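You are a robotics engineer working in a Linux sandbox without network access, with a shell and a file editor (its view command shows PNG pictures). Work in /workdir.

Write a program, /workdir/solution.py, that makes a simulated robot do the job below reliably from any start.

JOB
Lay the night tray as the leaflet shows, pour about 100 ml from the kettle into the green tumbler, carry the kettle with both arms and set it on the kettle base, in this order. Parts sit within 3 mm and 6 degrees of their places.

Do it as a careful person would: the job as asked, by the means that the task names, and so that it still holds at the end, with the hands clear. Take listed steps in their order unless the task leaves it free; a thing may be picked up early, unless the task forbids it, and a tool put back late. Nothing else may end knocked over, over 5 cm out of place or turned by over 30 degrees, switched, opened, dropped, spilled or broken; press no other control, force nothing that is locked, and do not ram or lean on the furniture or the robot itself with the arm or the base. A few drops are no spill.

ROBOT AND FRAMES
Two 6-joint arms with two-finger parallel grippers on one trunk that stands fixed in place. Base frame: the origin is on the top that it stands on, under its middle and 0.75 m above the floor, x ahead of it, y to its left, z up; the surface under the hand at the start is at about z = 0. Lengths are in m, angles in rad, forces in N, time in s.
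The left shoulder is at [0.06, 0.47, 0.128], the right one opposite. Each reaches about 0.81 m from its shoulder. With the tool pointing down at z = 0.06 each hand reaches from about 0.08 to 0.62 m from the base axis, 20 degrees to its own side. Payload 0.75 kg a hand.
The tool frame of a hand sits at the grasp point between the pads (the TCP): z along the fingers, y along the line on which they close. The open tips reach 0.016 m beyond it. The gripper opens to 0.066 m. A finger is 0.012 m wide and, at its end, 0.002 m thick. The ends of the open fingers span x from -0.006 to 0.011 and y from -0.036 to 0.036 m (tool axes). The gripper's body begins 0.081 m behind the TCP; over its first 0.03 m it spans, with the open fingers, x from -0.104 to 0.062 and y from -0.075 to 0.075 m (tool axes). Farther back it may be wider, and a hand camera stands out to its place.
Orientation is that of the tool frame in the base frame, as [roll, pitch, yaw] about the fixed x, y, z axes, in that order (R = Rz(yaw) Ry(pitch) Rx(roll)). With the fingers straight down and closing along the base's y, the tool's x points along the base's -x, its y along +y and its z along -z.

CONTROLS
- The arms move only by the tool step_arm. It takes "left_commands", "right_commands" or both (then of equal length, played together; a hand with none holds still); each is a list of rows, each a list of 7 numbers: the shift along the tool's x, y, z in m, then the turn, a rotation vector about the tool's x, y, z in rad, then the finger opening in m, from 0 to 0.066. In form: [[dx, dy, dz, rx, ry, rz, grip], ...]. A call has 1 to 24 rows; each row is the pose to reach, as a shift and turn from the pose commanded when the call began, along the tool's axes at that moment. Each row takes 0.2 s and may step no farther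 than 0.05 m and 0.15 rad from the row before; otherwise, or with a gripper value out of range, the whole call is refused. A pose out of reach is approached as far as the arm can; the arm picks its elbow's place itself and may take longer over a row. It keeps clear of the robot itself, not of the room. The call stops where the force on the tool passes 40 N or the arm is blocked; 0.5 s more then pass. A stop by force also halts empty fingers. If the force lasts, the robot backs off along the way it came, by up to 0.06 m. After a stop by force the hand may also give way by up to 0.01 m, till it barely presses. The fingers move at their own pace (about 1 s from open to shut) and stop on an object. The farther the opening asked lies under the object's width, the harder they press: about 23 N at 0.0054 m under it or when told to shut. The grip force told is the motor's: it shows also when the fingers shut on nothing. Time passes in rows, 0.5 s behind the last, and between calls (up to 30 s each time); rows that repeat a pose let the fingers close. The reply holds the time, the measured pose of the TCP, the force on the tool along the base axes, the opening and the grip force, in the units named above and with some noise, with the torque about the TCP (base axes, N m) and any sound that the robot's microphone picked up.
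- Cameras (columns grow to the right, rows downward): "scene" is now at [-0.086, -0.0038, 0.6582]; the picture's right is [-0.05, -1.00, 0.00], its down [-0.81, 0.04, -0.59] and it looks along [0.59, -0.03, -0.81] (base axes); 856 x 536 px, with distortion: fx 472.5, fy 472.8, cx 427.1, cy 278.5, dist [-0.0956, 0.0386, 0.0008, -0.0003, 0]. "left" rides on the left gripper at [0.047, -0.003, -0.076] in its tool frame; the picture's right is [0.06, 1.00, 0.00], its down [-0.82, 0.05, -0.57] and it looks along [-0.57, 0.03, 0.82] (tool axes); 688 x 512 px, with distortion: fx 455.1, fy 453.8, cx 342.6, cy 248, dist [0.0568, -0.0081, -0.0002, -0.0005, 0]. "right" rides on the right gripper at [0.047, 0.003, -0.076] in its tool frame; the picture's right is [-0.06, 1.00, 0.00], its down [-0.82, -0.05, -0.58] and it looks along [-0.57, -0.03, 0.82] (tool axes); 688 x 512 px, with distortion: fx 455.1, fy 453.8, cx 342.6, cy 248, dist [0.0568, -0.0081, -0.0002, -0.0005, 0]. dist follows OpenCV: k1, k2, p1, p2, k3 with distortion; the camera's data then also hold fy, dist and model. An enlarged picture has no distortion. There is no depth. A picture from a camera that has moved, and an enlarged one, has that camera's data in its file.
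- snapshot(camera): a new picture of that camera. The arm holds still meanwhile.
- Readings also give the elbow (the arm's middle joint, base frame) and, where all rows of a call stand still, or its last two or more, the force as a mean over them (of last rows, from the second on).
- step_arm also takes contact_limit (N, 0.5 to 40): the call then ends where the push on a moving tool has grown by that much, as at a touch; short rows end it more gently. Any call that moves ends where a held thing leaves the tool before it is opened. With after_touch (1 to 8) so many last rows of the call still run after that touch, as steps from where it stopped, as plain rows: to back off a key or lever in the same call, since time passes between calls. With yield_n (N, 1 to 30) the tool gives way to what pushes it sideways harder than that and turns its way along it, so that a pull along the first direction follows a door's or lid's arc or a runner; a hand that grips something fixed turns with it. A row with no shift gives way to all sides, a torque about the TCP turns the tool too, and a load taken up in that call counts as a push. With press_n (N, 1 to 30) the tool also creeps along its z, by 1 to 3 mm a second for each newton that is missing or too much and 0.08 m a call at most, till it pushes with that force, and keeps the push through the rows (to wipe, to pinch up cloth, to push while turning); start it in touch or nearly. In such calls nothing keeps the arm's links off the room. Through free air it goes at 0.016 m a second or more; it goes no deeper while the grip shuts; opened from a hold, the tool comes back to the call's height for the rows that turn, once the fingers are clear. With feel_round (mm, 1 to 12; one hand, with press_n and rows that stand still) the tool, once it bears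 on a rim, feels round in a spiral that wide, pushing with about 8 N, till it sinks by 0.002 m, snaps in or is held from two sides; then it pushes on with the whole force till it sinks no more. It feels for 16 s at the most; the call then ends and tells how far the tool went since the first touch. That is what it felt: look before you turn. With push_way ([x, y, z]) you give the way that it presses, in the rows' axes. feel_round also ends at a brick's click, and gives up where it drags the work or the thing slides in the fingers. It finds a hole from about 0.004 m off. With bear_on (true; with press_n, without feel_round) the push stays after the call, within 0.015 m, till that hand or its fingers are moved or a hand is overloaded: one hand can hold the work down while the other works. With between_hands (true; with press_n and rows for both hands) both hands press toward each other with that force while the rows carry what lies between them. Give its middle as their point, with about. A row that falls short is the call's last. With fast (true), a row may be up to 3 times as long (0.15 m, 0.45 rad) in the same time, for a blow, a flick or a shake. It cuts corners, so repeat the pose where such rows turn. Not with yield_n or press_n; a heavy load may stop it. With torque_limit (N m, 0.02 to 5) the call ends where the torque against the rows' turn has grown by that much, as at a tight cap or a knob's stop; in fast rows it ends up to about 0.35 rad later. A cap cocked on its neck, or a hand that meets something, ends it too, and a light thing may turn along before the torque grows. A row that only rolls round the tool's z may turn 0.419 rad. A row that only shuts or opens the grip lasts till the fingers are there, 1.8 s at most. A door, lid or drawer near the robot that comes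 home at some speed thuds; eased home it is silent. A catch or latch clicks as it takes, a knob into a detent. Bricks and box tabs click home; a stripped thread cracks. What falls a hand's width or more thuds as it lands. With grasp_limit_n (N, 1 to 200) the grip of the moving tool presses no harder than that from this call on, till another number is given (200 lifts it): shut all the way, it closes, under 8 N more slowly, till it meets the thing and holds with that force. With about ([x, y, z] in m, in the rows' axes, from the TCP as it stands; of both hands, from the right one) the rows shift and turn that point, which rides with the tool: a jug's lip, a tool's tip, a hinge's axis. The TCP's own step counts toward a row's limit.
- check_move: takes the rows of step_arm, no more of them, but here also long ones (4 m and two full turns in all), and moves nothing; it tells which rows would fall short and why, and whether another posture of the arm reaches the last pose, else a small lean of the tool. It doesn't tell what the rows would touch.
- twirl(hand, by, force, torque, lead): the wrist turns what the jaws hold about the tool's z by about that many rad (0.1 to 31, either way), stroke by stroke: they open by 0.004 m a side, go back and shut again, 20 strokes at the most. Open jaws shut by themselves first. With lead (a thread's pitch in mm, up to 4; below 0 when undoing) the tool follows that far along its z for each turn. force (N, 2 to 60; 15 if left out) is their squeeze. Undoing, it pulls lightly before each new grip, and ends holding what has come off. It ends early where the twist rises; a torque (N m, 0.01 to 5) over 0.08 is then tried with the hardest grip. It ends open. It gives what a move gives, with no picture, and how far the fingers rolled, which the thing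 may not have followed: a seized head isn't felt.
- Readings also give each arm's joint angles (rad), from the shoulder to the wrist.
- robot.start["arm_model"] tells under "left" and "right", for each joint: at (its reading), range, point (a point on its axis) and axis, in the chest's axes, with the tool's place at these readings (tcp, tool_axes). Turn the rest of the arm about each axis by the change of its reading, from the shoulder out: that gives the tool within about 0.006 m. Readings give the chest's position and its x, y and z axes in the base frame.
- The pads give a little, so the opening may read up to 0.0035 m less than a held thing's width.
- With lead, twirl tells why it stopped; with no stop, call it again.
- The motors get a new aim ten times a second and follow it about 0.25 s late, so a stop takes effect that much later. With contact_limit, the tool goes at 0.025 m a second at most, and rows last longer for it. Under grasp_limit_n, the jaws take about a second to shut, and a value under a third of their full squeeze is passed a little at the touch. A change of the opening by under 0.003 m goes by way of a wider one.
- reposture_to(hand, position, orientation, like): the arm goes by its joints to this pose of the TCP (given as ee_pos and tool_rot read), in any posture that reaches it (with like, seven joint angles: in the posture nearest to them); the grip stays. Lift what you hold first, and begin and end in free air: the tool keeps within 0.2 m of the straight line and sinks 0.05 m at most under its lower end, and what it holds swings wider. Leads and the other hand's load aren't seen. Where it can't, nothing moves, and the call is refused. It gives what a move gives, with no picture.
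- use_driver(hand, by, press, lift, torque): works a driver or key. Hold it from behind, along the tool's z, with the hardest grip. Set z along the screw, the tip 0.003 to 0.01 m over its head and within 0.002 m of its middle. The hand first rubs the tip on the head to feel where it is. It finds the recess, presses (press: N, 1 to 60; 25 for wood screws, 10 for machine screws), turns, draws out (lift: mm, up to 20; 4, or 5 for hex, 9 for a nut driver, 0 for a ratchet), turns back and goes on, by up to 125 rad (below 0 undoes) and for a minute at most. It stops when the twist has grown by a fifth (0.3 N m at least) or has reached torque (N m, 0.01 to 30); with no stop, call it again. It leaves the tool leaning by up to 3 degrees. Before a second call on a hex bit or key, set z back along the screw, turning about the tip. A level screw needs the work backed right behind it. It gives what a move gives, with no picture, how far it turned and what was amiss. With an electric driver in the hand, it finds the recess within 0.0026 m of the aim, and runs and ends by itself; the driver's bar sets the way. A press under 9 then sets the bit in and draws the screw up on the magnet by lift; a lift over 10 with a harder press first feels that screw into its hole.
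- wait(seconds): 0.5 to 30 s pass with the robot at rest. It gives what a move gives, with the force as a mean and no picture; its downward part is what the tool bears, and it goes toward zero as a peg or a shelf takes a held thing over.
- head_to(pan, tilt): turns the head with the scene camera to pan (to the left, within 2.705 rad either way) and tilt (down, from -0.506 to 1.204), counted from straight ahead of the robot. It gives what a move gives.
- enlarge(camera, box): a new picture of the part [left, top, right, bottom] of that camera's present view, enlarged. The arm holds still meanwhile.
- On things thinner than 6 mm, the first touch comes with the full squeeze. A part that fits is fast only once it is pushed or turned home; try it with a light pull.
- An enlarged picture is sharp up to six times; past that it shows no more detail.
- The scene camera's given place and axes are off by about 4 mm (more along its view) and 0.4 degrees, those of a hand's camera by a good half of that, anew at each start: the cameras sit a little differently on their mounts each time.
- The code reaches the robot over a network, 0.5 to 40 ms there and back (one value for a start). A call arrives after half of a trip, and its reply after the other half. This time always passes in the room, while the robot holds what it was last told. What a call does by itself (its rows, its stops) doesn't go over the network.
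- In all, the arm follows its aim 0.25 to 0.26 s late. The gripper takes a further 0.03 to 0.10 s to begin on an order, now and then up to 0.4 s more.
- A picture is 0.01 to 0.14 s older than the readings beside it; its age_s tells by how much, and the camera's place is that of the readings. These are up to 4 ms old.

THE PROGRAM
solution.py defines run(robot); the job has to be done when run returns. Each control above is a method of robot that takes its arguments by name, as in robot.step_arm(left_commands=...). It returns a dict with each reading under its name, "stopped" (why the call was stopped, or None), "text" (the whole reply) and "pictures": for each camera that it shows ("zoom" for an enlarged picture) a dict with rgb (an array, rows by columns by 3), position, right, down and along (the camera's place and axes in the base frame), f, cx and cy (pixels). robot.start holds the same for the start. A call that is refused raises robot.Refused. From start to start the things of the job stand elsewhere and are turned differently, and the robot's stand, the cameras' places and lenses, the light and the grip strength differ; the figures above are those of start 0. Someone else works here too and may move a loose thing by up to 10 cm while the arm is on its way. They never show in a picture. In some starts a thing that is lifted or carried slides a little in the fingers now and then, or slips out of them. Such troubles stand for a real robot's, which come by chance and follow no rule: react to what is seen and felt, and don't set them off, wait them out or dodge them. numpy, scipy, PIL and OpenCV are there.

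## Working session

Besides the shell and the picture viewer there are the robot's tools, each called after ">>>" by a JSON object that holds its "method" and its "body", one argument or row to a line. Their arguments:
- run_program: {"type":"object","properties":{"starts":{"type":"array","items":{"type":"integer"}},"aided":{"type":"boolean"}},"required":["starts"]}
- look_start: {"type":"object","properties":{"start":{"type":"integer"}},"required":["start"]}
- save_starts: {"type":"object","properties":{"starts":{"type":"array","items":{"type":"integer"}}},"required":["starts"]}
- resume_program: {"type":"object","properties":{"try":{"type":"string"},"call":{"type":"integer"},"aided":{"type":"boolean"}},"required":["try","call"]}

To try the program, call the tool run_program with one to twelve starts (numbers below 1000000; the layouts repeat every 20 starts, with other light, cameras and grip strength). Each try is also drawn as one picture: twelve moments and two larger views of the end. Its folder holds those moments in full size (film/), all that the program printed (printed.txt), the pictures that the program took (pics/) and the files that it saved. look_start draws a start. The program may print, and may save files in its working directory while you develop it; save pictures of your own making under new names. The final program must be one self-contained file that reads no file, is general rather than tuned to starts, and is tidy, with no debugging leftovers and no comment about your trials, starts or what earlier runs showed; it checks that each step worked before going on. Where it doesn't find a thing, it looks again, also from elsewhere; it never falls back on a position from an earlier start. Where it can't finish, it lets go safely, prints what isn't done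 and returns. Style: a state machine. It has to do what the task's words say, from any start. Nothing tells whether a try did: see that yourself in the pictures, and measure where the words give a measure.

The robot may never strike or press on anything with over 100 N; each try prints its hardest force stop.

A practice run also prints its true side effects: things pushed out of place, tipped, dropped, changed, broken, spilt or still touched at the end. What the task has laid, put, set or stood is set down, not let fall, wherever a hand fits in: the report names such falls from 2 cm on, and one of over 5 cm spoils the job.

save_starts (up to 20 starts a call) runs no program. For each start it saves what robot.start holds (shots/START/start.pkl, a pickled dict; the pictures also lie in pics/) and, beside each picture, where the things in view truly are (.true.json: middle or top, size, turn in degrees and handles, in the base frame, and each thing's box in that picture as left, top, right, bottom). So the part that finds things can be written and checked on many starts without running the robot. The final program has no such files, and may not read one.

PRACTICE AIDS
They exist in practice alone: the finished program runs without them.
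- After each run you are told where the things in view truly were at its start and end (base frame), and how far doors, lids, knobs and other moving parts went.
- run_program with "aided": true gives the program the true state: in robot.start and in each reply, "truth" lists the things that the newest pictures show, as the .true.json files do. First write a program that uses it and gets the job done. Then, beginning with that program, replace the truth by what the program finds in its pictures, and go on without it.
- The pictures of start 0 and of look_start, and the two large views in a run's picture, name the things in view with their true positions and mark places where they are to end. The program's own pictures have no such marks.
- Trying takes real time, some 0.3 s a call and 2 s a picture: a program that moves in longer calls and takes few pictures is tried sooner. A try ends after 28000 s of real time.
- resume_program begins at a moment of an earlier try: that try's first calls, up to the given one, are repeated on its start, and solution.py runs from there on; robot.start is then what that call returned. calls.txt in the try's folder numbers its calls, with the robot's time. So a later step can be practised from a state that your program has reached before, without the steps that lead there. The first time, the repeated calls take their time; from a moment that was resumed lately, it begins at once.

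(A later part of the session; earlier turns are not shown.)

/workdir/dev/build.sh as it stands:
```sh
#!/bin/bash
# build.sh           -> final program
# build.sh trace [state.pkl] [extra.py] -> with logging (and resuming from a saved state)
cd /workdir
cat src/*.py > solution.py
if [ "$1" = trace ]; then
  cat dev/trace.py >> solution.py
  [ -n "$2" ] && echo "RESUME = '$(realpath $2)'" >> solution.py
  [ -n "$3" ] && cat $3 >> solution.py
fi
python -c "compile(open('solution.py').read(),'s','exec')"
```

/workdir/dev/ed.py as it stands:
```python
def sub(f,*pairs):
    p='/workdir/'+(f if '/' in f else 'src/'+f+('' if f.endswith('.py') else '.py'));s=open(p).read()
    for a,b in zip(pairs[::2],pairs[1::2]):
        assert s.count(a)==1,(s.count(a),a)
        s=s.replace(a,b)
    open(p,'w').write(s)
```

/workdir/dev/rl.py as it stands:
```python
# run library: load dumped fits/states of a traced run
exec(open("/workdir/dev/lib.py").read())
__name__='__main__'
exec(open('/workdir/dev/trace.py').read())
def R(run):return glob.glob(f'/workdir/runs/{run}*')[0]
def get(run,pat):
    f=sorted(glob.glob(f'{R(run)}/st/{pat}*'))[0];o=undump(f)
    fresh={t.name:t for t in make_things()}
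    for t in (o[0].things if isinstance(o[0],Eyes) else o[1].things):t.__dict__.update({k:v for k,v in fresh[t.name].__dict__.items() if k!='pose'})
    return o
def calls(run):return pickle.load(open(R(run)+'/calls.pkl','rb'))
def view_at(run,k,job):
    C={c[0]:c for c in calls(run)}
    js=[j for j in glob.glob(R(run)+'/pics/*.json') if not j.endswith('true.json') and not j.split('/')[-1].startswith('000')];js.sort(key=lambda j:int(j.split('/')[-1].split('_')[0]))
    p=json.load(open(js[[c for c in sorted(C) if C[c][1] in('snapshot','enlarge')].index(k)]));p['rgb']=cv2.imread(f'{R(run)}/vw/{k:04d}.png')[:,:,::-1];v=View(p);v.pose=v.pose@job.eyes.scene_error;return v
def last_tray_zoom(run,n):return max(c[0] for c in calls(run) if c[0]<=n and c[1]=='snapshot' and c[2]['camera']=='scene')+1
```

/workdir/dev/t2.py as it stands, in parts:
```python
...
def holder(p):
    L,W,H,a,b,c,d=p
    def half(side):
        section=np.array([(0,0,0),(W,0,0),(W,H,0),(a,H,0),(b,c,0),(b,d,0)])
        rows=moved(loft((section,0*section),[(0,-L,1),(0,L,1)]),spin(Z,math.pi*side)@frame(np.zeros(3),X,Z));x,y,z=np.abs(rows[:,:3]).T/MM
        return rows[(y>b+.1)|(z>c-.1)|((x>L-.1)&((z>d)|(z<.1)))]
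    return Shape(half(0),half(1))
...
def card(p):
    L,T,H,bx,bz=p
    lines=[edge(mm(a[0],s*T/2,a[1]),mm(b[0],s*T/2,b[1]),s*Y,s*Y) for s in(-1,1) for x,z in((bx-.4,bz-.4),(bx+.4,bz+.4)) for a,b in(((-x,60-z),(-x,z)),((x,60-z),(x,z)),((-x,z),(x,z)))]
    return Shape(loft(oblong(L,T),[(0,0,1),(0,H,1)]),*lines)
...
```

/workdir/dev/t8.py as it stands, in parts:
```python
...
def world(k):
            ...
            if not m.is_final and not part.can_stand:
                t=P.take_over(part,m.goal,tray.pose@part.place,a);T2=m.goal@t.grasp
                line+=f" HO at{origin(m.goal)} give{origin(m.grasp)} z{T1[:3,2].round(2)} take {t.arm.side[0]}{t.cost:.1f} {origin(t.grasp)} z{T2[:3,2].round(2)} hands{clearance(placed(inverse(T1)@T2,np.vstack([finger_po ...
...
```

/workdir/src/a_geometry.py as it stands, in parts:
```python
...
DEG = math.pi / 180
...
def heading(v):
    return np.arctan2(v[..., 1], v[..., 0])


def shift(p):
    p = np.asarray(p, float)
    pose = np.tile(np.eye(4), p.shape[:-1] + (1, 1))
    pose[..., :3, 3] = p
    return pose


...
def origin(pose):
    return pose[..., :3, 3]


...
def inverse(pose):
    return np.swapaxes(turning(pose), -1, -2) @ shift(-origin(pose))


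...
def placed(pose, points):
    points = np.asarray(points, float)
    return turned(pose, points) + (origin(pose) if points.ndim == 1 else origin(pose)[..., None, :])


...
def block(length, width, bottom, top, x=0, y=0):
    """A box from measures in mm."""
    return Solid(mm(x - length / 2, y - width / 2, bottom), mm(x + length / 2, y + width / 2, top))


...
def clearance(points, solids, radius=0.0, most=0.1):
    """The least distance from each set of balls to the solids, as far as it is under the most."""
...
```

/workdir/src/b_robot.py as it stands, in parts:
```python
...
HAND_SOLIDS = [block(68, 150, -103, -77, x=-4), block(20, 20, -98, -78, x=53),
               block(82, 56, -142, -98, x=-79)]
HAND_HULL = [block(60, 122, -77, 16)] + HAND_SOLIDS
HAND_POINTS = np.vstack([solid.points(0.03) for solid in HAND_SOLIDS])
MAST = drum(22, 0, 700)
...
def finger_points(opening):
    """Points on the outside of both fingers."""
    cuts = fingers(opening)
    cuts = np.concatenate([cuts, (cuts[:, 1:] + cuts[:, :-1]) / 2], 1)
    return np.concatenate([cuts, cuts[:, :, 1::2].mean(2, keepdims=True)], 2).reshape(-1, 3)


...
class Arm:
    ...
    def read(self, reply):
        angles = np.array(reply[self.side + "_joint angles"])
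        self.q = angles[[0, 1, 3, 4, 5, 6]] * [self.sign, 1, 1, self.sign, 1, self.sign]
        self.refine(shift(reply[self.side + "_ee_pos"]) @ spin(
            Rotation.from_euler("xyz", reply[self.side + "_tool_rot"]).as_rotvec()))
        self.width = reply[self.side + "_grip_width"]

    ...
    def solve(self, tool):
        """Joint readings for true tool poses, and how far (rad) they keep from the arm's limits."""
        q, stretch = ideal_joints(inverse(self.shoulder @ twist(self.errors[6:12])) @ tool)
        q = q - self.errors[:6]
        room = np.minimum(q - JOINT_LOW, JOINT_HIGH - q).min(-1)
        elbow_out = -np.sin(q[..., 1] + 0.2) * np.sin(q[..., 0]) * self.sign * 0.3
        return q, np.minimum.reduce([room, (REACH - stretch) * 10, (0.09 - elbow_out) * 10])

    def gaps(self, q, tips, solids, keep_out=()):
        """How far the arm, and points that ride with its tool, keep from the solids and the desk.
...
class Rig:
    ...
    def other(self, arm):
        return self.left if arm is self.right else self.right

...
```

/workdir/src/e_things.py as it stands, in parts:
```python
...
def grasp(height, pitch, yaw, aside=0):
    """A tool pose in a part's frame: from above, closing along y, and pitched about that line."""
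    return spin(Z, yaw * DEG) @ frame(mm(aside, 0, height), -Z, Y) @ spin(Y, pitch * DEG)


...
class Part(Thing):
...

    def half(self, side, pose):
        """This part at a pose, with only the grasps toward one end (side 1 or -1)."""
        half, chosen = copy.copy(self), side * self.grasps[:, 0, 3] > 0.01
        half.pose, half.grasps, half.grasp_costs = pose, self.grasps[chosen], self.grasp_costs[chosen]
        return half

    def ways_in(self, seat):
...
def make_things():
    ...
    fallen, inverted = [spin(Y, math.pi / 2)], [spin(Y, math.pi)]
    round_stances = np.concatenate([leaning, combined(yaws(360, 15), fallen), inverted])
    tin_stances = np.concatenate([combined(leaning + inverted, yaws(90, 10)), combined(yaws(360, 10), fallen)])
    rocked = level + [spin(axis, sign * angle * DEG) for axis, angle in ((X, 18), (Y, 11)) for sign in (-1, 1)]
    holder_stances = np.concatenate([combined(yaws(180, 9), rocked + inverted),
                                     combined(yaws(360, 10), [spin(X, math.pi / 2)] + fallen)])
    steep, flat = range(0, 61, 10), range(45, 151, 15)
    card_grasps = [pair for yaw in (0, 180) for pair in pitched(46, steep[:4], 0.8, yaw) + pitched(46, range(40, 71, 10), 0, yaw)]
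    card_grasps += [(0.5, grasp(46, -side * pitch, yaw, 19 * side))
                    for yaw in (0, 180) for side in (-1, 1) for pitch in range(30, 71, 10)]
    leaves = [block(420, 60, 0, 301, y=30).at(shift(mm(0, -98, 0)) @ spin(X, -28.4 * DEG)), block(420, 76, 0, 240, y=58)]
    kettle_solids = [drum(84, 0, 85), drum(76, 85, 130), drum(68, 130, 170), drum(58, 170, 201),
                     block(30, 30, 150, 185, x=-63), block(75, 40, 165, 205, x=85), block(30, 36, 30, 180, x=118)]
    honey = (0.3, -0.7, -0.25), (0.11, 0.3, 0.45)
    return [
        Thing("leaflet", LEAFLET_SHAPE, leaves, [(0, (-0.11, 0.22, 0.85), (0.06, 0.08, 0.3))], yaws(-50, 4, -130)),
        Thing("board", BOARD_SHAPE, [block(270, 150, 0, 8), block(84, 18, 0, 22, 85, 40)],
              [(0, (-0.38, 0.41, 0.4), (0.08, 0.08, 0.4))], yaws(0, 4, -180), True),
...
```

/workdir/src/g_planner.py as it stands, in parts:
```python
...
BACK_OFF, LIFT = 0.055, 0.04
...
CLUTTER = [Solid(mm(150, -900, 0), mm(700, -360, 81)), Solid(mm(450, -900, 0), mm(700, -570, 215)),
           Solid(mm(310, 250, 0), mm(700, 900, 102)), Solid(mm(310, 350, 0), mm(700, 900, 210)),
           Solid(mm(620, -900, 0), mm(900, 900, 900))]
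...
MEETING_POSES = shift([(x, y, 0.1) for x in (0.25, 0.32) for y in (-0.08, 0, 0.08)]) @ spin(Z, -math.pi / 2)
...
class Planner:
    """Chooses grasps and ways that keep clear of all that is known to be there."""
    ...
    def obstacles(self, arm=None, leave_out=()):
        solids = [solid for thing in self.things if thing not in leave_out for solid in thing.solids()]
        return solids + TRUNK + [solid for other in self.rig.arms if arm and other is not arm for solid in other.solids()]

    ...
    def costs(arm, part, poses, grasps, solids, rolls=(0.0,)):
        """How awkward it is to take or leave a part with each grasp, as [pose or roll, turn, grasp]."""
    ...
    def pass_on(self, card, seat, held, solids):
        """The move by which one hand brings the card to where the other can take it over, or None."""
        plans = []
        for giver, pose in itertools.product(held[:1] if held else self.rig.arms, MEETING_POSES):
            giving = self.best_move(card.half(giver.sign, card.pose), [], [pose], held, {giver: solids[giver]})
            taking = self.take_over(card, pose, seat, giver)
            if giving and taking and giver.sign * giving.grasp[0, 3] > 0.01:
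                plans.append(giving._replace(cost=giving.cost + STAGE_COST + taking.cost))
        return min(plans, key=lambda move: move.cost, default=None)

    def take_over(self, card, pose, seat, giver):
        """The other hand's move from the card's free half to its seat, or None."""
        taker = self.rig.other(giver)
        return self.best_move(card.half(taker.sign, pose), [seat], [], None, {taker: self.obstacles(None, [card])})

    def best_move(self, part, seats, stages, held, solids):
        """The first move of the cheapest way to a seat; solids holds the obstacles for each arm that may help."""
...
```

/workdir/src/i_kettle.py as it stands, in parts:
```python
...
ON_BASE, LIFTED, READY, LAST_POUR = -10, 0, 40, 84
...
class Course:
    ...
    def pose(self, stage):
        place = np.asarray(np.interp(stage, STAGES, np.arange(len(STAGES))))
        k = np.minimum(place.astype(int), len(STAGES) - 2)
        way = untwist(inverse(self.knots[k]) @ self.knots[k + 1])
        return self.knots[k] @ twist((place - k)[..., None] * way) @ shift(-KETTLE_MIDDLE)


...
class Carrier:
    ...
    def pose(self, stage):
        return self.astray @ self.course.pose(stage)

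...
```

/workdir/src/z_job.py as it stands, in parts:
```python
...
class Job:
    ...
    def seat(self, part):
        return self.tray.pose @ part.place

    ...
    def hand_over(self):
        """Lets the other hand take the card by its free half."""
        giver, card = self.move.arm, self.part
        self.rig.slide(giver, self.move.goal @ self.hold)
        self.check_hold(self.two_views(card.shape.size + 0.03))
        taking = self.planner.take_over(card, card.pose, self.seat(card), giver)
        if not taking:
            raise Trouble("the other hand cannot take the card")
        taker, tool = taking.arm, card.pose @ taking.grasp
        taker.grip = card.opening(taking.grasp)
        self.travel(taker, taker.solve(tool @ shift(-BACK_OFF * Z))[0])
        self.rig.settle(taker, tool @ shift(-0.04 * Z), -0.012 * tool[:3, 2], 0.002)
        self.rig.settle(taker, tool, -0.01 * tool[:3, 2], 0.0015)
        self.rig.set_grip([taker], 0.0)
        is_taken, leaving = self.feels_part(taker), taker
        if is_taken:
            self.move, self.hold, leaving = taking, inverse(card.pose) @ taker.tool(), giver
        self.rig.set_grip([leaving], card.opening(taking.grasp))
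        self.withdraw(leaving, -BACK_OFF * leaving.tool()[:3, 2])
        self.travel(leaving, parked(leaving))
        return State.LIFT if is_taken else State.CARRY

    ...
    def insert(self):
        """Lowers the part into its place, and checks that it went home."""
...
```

```bash
cd /workdir && cat > dev/t11.py <<'E'
from t8 import *
rig,things=world(11);P=Planner(rig,things);tray=things[2];holder,card=things[4:6];holder.pose=tray.pose@holder.place;seat=tray.pose@card.place
print(origin(card.pose),heading(card.pose[:3,0])/DEG,origin(seat),heading(seat[:3,0])/DEG)
solids={a:P.obstacles(a,[card]) for a in rig.arms}
for g in card.grasps[card.grasps[:,0,3]>0.01][:3]:print(origin(g),g[:3,2])
for a in rig.arms:
  for side in (1,-1):
    h=card.half(side,card.pose)
    print(a.side,side,'rack',P.costs(a,h,[card.pose],h.grasps,solids[a])[0,0].round(1))
    print(a.side,side,'seat',P.costs(a,h,[seat],h.grasps,solids[a])[0,0].round(1))
    print(a.side,side,'meet',P.costs(a,h,list(MEETING_POSES),h.grasps,solids[a])[:,0].min(1).round(1))
E
python dev/t11.py
```

```text
[ 0.3066 -0.3205  0.0075] -89.81516522115541 [0.2668 0.1058 0.0186] -5.0015906280691595
[0.019 0.    0.046] [ 0.5    0.    -0.866]
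[0.019 0.    0.046] [ 0.6428  0.     -0.766 ]
[0.019 0.    0.046] [ 0.766   0.     -0.6428]
left 1 rack [inf inf inf inf inf inf inf inf inf inf]
left 1 seat [0.9 1.1 1.5 1.8 2.3 0.8 1.  1.3 inf inf]
left 1 meet [0.6 0.5 0.5 0.8 0.5 0.6]
left -1 rack [inf inf inf inf inf inf inf inf inf inf]
left -1 seat [inf inf inf inf inf 1.  1.3 inf inf inf]
left -1 meet [inf inf inf inf inf inf]
right 1 rack [0.9 1.2 1.5 1.9 2.6 0.7 1.1 inf inf inf]
right 1 seat [inf inf inf inf inf inf inf inf inf inf]
right 1 meet [inf inf inf inf inf inf]
right -1 rack [inf inf inf inf inf 1.7 inf inf inf inf]
right -1 seat [inf inf inf inf inf inf inf inf inf inf]
right -1 meet [0.5 0.5 0.6 0.5 0.5 0.8]
```

```bash
cd /workdir && python - <<'E'
import sys;sys.path.insert(0,'dev')
from ed import sub
sub('e_things','grasp(46, -side * pitch, yaw, 19 * side)','grasp(46, side * pitch, yaw, 19 * side)')
E
cat >> dev/t11.py <<'E'
a=rig.right;h=card.half(1,card.pose)
for g in h.grasps:
    T=card.pose@g;Ts=np.array([T,T@shift(-BACK_OFF*Z),shift(LIFT*Z)@T]);q,room=a.solve(Ts)
    print(T[:3,2].round(2),T[:3,0].round(2),q[0].round(2),room.round(2),a.gaps(q,finger_points(.019),solids[a],CLUTTER).round(3),a.gaps(q,finger_points(.019),solids[a]).round(3))
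for t in things:print(t.name,origin(t.pose))
E
python dev/t11.py
```

```text
[ 0.3066 -0.3205  0.0075] -89.81516522115541 [0.2668 0.1058 0.0186] -5.0015906280691595
[0.019 0.    0.046] [-0.5    0.    -0.866]
[0.019 0.    0.046] [-0.6428  0.     -0.766 ]
[0.019 0.    0.046] [-0.766   0.     -0.6428]
left 1 rack [inf inf inf inf inf inf inf inf inf inf]
left 1 seat [inf inf inf inf inf  1. inf inf inf inf]
left 1 meet [inf inf inf inf inf inf]
left -1 rack [inf inf inf inf inf inf inf inf inf inf]
left -1 seat [0.9 1.2 1.5 1.9 2.3 0.8 1.  1.3 inf inf]
left -1 meet [0.5 0.5 0.5 0.5 0.5 0.6]
right 1 rack [inf inf inf inf inf 2.2 inf inf inf inf]
right 1 seat [inf inf inf inf inf inf inf inf inf inf]
right 1 meet [0.5 0.5 0.5 0.5 0.5 0.5]
right -1 rack [1.  1.2 1.5 2.4 inf 1.6 inf inf inf inf]
right -1 seat [inf inf inf inf inf inf inf inf inf inf]
right -1 meet [inf inf inf inf inf inf]
[-0.01  0.5  -0.87] [0.   0.87 0.5 ] [ 0.12 -0.09  2.42  0.7   0.89  1.22] [0.33 0.41 0.4 ] [-0.008  0.04   0.032] [0.016 0.064 0.056]
[-0.01  0.64 -0.77] [0.   0.77 0.64] [ 0.01 -0.04  2.45  0.9   0.97  0.96] [0.3  0.37 0.36] [-0.035  0.007  0.005] [0.017 0.059 0.057]
[-0.01  0.77 -0.64] [0.   0.64 0.77] [-0.09  0.05  2.47  1.05  1.07  0.73] [0.28 0.34 0.32] [-0.044 -0.026 -0.022] [0.017 0.053 0.057]
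[-0.01  0.87 -0.5 ] [0.   0.5  0.87] [-0.17  0.16  2.48  1.15  1.2   0.55] [0.27 0.33 0.3 ] [-0.042 -0.042 -0.044] [-0.009  0.019  0.031]
[-0.01  0.94 -0.34] [0.01 0.34 0.94] [-0.23  0.28  2.47  1.22  1.33  0.4 ] [0.28 0.34 0.29] [-0.045 -0.042 -0.045] [-0.033 -0.014  0.007]
[-0.01  0.5  -0.87] [-0.   -0.87 -0.5 ] [ 0.12 -0.09  2.42  0.7   0.89 -1.92] [0.33 0.41 0.4 ] [0.003 0.051 0.043] [0.014 0.061 0.054]
[-0.01  0.64 -0.77] [-0.   -0.77 -0.64] [ 0.01 -0.04  2.45  0.9   0.97 -2.19] [0.3  0.37 0.36] [-0.013  0.029  0.027] [0.014 0.057 0.054]
[-0.01  0.77 -0.64] [-0.   -0.64 -0.77] [-0.09  0.05  2.47  1.05  1.07 -2.41] [0.28 0.34 0.32] [-0.031  0.005  0.009] [0.015 0.052 0.055]
[-0.01  0.87 -0.5 ] [-0.   -0.5  -0.87] [-0.17  0.16  2.48  1.15  1.2  -2.59] [0.27 0.33 0.3 ] [-0.043 -0.021 -0.008] [0.016 0.046 0.056]
[-0.01  0.94 -0.34] [-0.01 -0.34 -0.94] [-0.23  0.28  2.47  1.22  1.33 -2.75] [0.25 0.31 0.29] [-0.045 -0.045 -0.025] [0.014 0.033 0.054]
leaflet [ 0.5144 -0.3724  0.0056]
board [ 0.2667 -0.2349 -0.0004]
tray [ 0.22   0.145 -0.   ]
kettle [0.4807 0.1856 0.0012]
card holder [0.2668 0.1058 0.005 ]
card [ 0.3066 -0.3205  0.0075]
tin [ 0.2681 -0.1238  0.0081]
honey jar [ 0.1534 -0.1941  0.0002]
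tumbler [ 0.3804 -0.1442  0.0312]
```

```bash
cd /workdir && python - <<'E'
import sys;sys.path.insert(0,'dev')
from ed import sub
sub('e_things','for side in (-1, 1) for pitch in range(30, 71, 10)]','for side in (-1, 1) for pitch in range(20, 71, 10)]',
'''    def half(self, side, pose):
        """This part at a pose, with only the grasps toward one end (side 1 or -1)."""
        half, chosen = copy.copy(self), side * self.grasps[:, 0, 3] > 0.01
        half.pose, half.grasps, half.grasp_costs = pose, self.grasps[chosen], self.grasp_costs[chosen]
        return half
''','''    def only(self, chosen, pose):
        """This part at a pose, with only the chosen grasps."""
        part = copy.copy(self)
        part.pose, part.grasps, part.grasp_costs = pose, self.grasps[chosen], self.grasp_costs[chosen]
        return part
''')
sub('g_planner','''            giving = self.best_move(card.half(giver.sign, card.pose), [], [pose], held, {giver: solids[giver]})
            taking = self.take_over(card, pose, seat, giver)
            if giving and taking and giver.sign * giving.grasp[0, 3] > 0.01:
''','''            by_near_end = card.only(giver.sign * card.grasps[:, 0, 3] > 0.01, card.pose)
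            giving = self.best_move(by_near_end, [], [pose], held, {giver: solids[giver]})
            taking = giving and self.take_over(card, pose, seat, giver, giving.grasp)
            if taking:
''','''    def take_over(self, card, pose, seat, giver):
        """The other hand's move from the card's free half to its seat, or None."""
        taker = self.rig.other(giver)
        return self.best_move(card.half(taker.sign, pose), [seat], [], None, {taker: self.obstacles(None, [card])})
''','''    def take_over(self, card, pose, seat, giver, hold):
        """The other hand's move from the card's free end to its seat, or None."""
        hand = np.vstack([finger_points(0.02), HAND_POINTS])
        is_free = clearance(placed(inverse(hold) @ card.grasps, hand), SHUT_HAND) > 0.012
        if not is_free.any():
            return None
        solids = {self.rig.other(giver): self.obstacles(None, [card])}
        return self.best_move(card.only(is_free, pose), [seat], [], None, solids)
''')
sub('b_robot' if False else 'a_geometry','x','x') if False else None
sub('b_robot','HAND_POINTS = np.vstack','''SHUT_HAND = [block(26, 30, -12, 16), block(44, 56, -34, -12, x=-3), block(62, 60, -77, -34, x=-2)] + HAND_SOLIDS
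HAND_POINTS = np.vstack''')
sub('z_job','self.seat(card), giver)','self.seat(card), giver, self.hold)')
sub('dev/t8.py','tray.pose@part.place,a)','tray.pose@part.place,a,m.grasp)')
E
cat > dev/t11.py <<'E'
from t8 import *
rig,things=world(11);card=things[5]
hand = np.vstack([finger_points(0.02), HAND_POINTS])
A=card.grasps[card.grasps[:,0,3]>.01];B=card.grasps[card.grasps[:,0,3]<-.01]
print((np.array([clearance(placed(inverse(a)@B,hand),SHUT_HAND) for a in A])*1e3).round())
E
python dev/t11.py; python dev/t8.py 11
```

```text
[[  6.   6.   7.   6.   6.   7.   3.  -0.   4.   5.   5.   7.]
 [  3.   8.   6.   4.   4.   5.  -0.   4.   2.   3.   4.   5.]
 [  8.   8.   6.   4.   2.   2.   5.   4.   2.   0.   2.   2.]
 [  8.   8.   7.   6.   4.   2.   5.   5.   3.   1.  -1.   2.]
 [  8.   9.   9.   8.   5.   4.   7.   6.   5.   3.   1.  -0.]
 [ 10.  10.  10.   8.   6.   5.   8.   8.   6.   4.   3.   2.]
 [-22. -14. -18. -10.  -9.   7.  -5.  -0.   4.   5.   5.   7.]
 [-20. -12. -15. -11.   4.   5.   6.   4.   2.   3.   4.   5.]
 [-14. -20. -13.   4.   2.   2.   5.   4.   2.   0.   2.   2.]
 [-19.  -8.   7.   6.   4.   2.   5.   5.   3.   1.  -1.   2.]
 [ -4.   9.   9.   8.   5.   4.   7.   6.   5.   3.   1.  -0.]
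 [ 10.  10.  10.   8.   6.   5.   8.   8.   6.   4.   3.   2.]]
11 v6 v6 |card l2.6(15R,0;122) |card NONE |tin l1.5(30,30;121) |hone l2.9(30,30;121) |tumb r5.8(7,0L;211) l2.3(50,40;121) 8
```

```bash
cd /workdir && sed -i 's/yaw, 19 \* side)/yaw, 24 * side)/' src/e_things.py && sed -i 's/SHUT_HAND) > 0.012/SHUT_HAND) > 0.01/' src/g_planner.py && python dev/t11.py; python dev/t8.py 11 9 17
```

```text
[[  3.  15.  17.  16.  16.  16.  -0.   1.  14.  14.  15.  16.]
 [ 12.  18.  16.  14.  13.  14.   4.  13.  12.  11.  13.  14.]
 [ 12.  17.  16.  13.  12.  12.  15.  13.  11.  10.  10.  12.]
 [ 18.  18.  16.  14.  12.  11.  15.  14.  12.  10.   9.  10.]
 [ 18.  19.  18.  16.  14.  12.  16.  16.  14.  12.  10.  10.]
 [ 20.  20.  20.  18.  16.  14.  18.  17.  15.  13.  12.  11.]
 [-13. -20. -15. -12.   1.  16.  -1.   3.  11.  14.  15.  16.]
 [-12. -13. -20.  -3.  13.  14.  11.  13.  12.  11.  13.  14.]
 [-20. -17.  -6.  13.  12.  12.  15.  13.  11.  10.  10.  12.]
 [-17.  -0.  16.  14.  12.  11.  15.  14.  12.  10.   9.  10.]
 [  1.  19.  18.  16.  14.  12.  16.  16.  14.  12.  10.  10.]
 [ 20.  20.  20.  18.  16.  14.  18.  17.  15.  13.  12.  11.]]
11 v6 v6 |card l2.6(15R,0;122) |card r5.8(20,20;111) HO at[0.25 0.   0.1 ] give[ 0.024 -0.     0.046] z[-0.    0.34 -0.94] take l2.4 [-0.024  0.     0.046] z[ 0.   -0.64 -0.77] hands0.011 |tin l1.5(30,30;121) |hone l2.9(30,30;121) |tumb r5.8(7,0L;211) l2.3(50,40;121) 5
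9 v6 v6 |card r2.3(20,20;121) |card r1.7(20,20;121) |tin l1.1(10,10;221) |hone l1.0(0,0;131) |tumb l0.5(10,10;131) 5
17 v6 v6 |card r5.5(23R,20;121) |card r1.7(20,20;111) |tin l0.9(10,10;131) |hone r7.8(3,0L;111) r3.4(40,50;221) |tumb l0.4(0,0;121) 12
```

```bash
cd /workdir && sed -i 's/card_grasps += \[(0.5, grasp/card_grasps += [(1.5, grasp/' src/e_things.py && python dev/t8.py 11 9; ls runs/016_start77/st | grep '^s03'; cat runs/017_start77/printed.txt | head -20; python - <<'E'
import sys;sys.path.insert(0,'dev')
exec(open('dev/rl.py').read())
n,j=get('016_start77','s0325')
print(n,j.__dict__.keys(),j.carrier.__dict__.keys(),j.rig.left.__dict__.keys())
print(j.base)
E
sed -n '/^ 3[12][0-9]/p' runs/016_start77/trace.txt | cut -c1-220
```

```text
11 v6 v6 |card l2.6(15R,0;122) |card r7.8(20,20;111) HO at[0.25 0.   0.1 ] give[ 0.024 -0.     0.046] z[-0.    0.34 -0.94] take l3.4 [-0.024  0.     0.046] z[ 0.   -0.64 -0.77] hands0.011 |tin l1.5(30,30;121) |hone l2.9(30,30;121) |tumb r5.8(7,0L;211) l2.3(50,40;121) 5
9 v6 v6 |card r2.3(20,20;121) |card r2.1(20,20;121) |tin l1.1(10,10;221) |hone l1.0(0,0;131) |tumb l0.5(10,10;131) 6
s0301_choose.pkl
s0302_reach_kettle.pkl
s0312_grasp_kettle.pkl
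s0325_bring_kettle.pkl
s0329_recover.pkl
s0329_return_kettle.pkl
s0331_recover.pkl
s0331_return_kettle.pkl
s0334_set_down.pkl
s0335_recover.pkl
s0335_return_kettle.pkl
s0337_set_down.pkl
s0347_recover.pkl
s0347_return_kettle.pkl
s0349_set_down.pkl
s0352_recover.pkl
s0352_return_kettle.pkl
s0353_set_down.pkl
s0355_recover.pkl
s0355_return_kettle.pkl
s0356_set_down.pkl
s0366_recover.pkl
s0366_return_kettle.pkl
s0369_set_down.pkl
s0379_recover.pkl
s0379_return_kettle.pkl
s0382_set_down.pkl
s0392_recover.pkl
s0392_return_kettle.pkl
s0394_set_down.pkl
0 529.2 0.0395 0.0325 [5.7, -0.5, -5.9] [4.5, 2.6, -6.0] [([0.454, 0.239, 0.147], -91.0, 8)] None
1 530.0 0.0395 0.0325 [5.7, -1.4, -6.5] [4.3, 5.1, -6.2] [([0.452, 0.237, 0.148], -91.0, 9)] None
2 530.7 0.0395 0.0325 [6.4, -0.7, -4.9] [4.3, 4.3, -4.7] [([0.451, 0.235, 0.151], -91.0, 10)] None
3 531.5 0.0395 0.0325 [7.1, -1.7, -3.7] [4.5, 4.6, -4.6] [([0.448, 0.234, 0.154], -90.0, 11)] None
4 532.4 0.0395 0.0322 [3.2, 0.6, -8.2] [4.9, 4.1, -5.2] [([0.446, 0.231, 0.155], -90.0, 11)] None
5 533.2 0.0395 0.0322 [5.1, -0.8, -5.4] [4.3, 5.8, -4.7] [([0.443, 0.23, 0.158], -90.0, 11)] None
6 534.1 0.0395 0.0322 [8.4, -2.0, -4.0] [4.2, 4.7, -4.9] [([0.441, 0.228, 0.162], -90.0, 12)] None
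7 535.4 0.032 0.0309 [-0.8, 0.7, 1.8] [3.7, 2.2, -6.7] [([0.426, 0.223, 0.141], -79.0, 25)] None
8 536.1 0.0018 0.0307 [0.6, -1.9, 3.9] [8.7, 6.4, -9.1] [([0.425, 0.22, 0.14], -79.0, 24)] None
9 536.9 0.0 0.0307 [2.5, -2.3, 1.6] [-0.2, -2.2, -2.0] [([0.424, 0.22, 0.139], -79.0, 24)] stopped in row 1 (left hand): the held thing left the tool; the commanded pose is now the measured one
BRING_KETTLE dict_keys(['rig', 'things', 'leaflet', 'board', 'tray', 'kettle', 'parts', 'holder', 'card', 'tumbler', 'eyes', 'planner', 'view', 'part', 'move', 'hold', 'laid', 'on_tray', 'carrier', 'gauge', 'base', 'kettle_at_first', 'is_carrying', 'level', 'dry_stage', 'state', 'goal']) dict_keys(['rig', 'course', 'grips', 'pivots', 'offsets', 'stage']) dict_keys(['side', 'sign', 'shoulder', 'errors', 'q', 'reading', 'mount', 'told', 'aim', 'way', 'trim', 'load', 'grip', 'width', 'is_calibrated'])
[0.5 0.3 0. ]
 310    settle 1 calls [ 1.1 -0.7  1.2] [-0.   0.2  0.1]
 311    settle 1 calls [0.  0.7 2.4] [ 0.3 -0.1  0.5]
 312    settle 1 calls [ 1.  -0.7  2. ] [ 0.2 -0.1 -0.1]
 312 GRASP_KETTLE tumbler clock516 real1096 cpu80
 314    grip (0.0,) ['39.8 32.4N', '32.5 32.6N']
 317    match kettle q0.49 w0.00 seen1261 [ 1.   0.8 -0.9]mm [ 0.1 -0.   0.5]deg
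 318    carry -9.0 felt1.3 t520.5 miss [ 0. -0.  3. -0. -0.  3.] off [ 0. -0.  1. -0. -0.  1.] w [39.5, 32.5] F [-4.  6. -2.  7.  6. -7.] [([0.482, 0.258, 0.108], -93.0, 0)]
 319    carry -7.5 felt1.7 t521.4 miss [1. 2. 4. 2. 2. 4.] off [1. 1. 3. 1. 0. 3.] w [39.5, 32.5] F [-5.  8. -9.  5.  2. -6.] [([0.48, 0.256, 0.11], -93.0, 0)]
 320    carry -5.0 felt2.3 t522.1 miss [ 0.  2.  2.  1. -0.  3.] off [1. 2. 3. 1. 0. 4.] w [39.5, 32.5] F [-7. 10. -9.  2. -7. -5.] [([0.481, 0.257, 0.119], -93.0, 1)]
 321    carry -2.0 felt2.2 t523.1 miss [-0.  2.  1. -0. -1.  2.] off [1. 2. 4. 1. 0. 5.] w [39.5, 32.5] F [-7.  9. -6.  4. -2. -8.] [([0.482, 0.257, 0.128], -93.0, 1)]
 322    carry 0.0 felt2.3 t523.8 miss [-0.  2.  0.  0. -1.  1.] off [ 1.  3.  4.  1. -0.  5.] w [39.5, 32.5] F [ -1.   5. -10.   3.  -3.  -5.] [([0.482, 0.257, 0.133], -93.0, 1)]
 325    match kettle q0.50 w0.00 seen1242 [-0.1 -0.5  0.4]mm [ 0.3 -0.1 -0.5]deg
 325 BRING_KETTLE tumbler clock524 real1125 cpu81
 327    carry 4.4 felt3.2 t526.2 miss [ 2.  2.  2.  3. -2.  4.] off [ 1.  4.  5.  3. -1.  7.] w [39.5, 32.5] F [ 7. -2. -4.  5.  4. -6.] [([0.472, 0.252, 0.131], -92.0, 3)]
 328    carry 8.9 felt7.8 t528.2 miss [-2.  1.  1. -1. -1.  2.] off [ 1.  5.  5.  3. -2.  9.] w [39.5, 32.5] F [ 7. -2. -5.  5.  4. -6.] [([0.459, 0.24, 0.145], -91.0, 7)]
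 329    STOP stopped in row 10 (left hand): the held thing left the tool; the commanded pose is now the measured one
 329    TROUBLE stopped in row 10 (left hand): the held thing left the tool; the commanded pose is now the measured one
 329 RECOVER tumbler clock532 real1143 cpu81
 329 RETURN_KETTLE tumbler clock532 real1143 cpu81
```

```bash
cd /workdir && cat > /tmp/p77.py <<'E'
def patch(job):
    job.rest = job.carrier.course.pose(ON_BASE)
    job.carrier.astray = np.eye(4)
    for a in job.rig.arms: a.has_stopped = False
E
dev/build.sh trace runs/016_start77/st/s0325_bring_kettle.pkl /tmp/p77.py
```

```text
(no output)
```

>>> {"method": "resume_program", "body": {
  "try": "016_start77",
  "call": 325,
  "aided": true
}}

```text
start 77: the program ran to its end; ended at 902 s after 339 calls; force stops 1, the hardest at 50 N; side effects: spilled 98 ml or g; something was spilt; picture: runs/018_start77/film.png
truly, at the start (base frame, m): bamboo night tray middle [0.26, 0.16, 0.008], turned -90.0 degrees; green tumbler middle [0.131, 0.12, 0.055], turned -68.0 degrees; camomile tin middle [0.101, 0.015, 0.031], turned 152.0 degrees; mini honey jar middle [0.379, -0.059, 0.02], turned 89.0 degrees; card holder middle [0.387, -0.258, 0.015], turned -90.0 degrees; good night card middle [0.305, -0.22, 0.038], turned -90.0 degrees; kettle middle [0.482, 0.258, 0.108], turned -93.0 degrees; kettle base middle [0.483, 0.285, 0.012], turned -93.0 degrees; kettle lid middle [0.484, 0.286, 0.192], turned to -0.0 degrees (shut 0.0, open 80.0); kettle switch middle [0.478, 0.184, 0.197], turned to 0.0 degrees (shut 0.0, open 14.0); mug middle [0.26, -0.445, 0.043], turned -125.0 degrees; lid middle [0.535, -0.62, 0.21], turned -80.0 degrees; mug middle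 [0.3, -0.585, 0.043], turned -140.0 degrees; sugar pot middle [0.425, -0.545, 0.021], turned -90.0 degrees; still water bottle middle [0.535, -0.62, 0.107], turned -80.0 degrees; night tray leaflet middle [0.512, -0.275, 0.133], turned -90.0 degrees
truly, at the end (base frame, m): bamboo night tray middle [0.262, 0.159, 0.008], turned -90.0 degrees; green tumbler middle [0.261, 0.233, 0.06], turned -48.0 degrees; camomile tin middle [0.289, 0.177, 0.037], turned -155.0 degrees; mini honey jar middle [0.288, 0.074, 0.028], turned -158.0 degrees; card holder middle [0.184, 0.092, 0.021], turned 62.0 degrees; good night card middle [0.146, 0.162, 0.001], turned 173.0 degrees; kettle middle [0.486, 0.262, 0.108], turned -94.0 degrees; kettle base middle [0.484, 0.286, 0.012], turned -93.0 degrees; mug middle [0.261, -0.444, 0.043], turned -125.0 degrees; kettle lid middle [0.488, 0.289, 0.192], turned to -0.0 degrees (shut 0.0, open 80.0); kettle switch middle [0.48, 0.187, 0.197], turned to 0.0 degrees (shut 0.0, open 14.0); glass middle [0.405, 0.444, 0.05], turned -70.0 degrees; mug middle [0.3, -0.585, 0.043], turned -140.0 degrees; night tray leaflet middle [0.512, -0.275, 0.133], turned -90.0 degrees; teaspoon middle [0.2, -0.645, 0.007], turned 94.0 degrees; sugar pot middle [0.425, -0.545, 0.021], turned -90.0 degrees
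truly, parts that move: kettle lid turns from 0 (shut) to 80 (open) degrees: -0 at the start, -0 to -0 on the way, -0 at the end; kettle switch turns from 0 (shut) to 14 (open) degrees: 0 at the start, 0 to 0 on the way, 0 at the end; spray trigger turns from 0 (shut) to 20 (open) degrees: -0 at the start, -0 to -0 on the way, -0 at the end; left desk drawer slides from 0 (shut) to 350 (open) mm: 0 at the start, 0 to 0 on the way, 0 at the end; kettle socket switch turns from 0 (shut) to 14 (open) degrees: 14 at the start, 14 to 14 on the way, 14 at the end
bring_kettle: stopped in row 10 (left hand): the held thing left the tool; the commanded pose is now the measured one
bring_kettle: stopped in row 3 (left hand): the held thing left the tool; the commanded pose is now the measured one
grasp_kettle: a hand has missed the kettle's handle
99 ml are in the tumbler
return_kettle: stopped in row 2 (left hand): the held thing left the tool; the commanded pose is now the measured one
reach: stopped in row 5 (right hand): the force on the tool passed its limit at 50 N (the readings are from after the stop); the commanded pose is now the measured one
choose: no way to take the card holder
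choose: no way to take the card holder
choose: no way to take the card holder
choose: no way to take the card holder
choose: no way to take the card holder
choose: no way to take the card holder
choose: no way to take the card holder
choose: no way to take the card holder
choose: no way to take the card holder
choose: no way to take the card holder
choose: no way to take the card holder
choose: no way to take the card holder
Not done: laying the card holder, laying the card, laying the tin, carrying the kettle and setting it on its base
```

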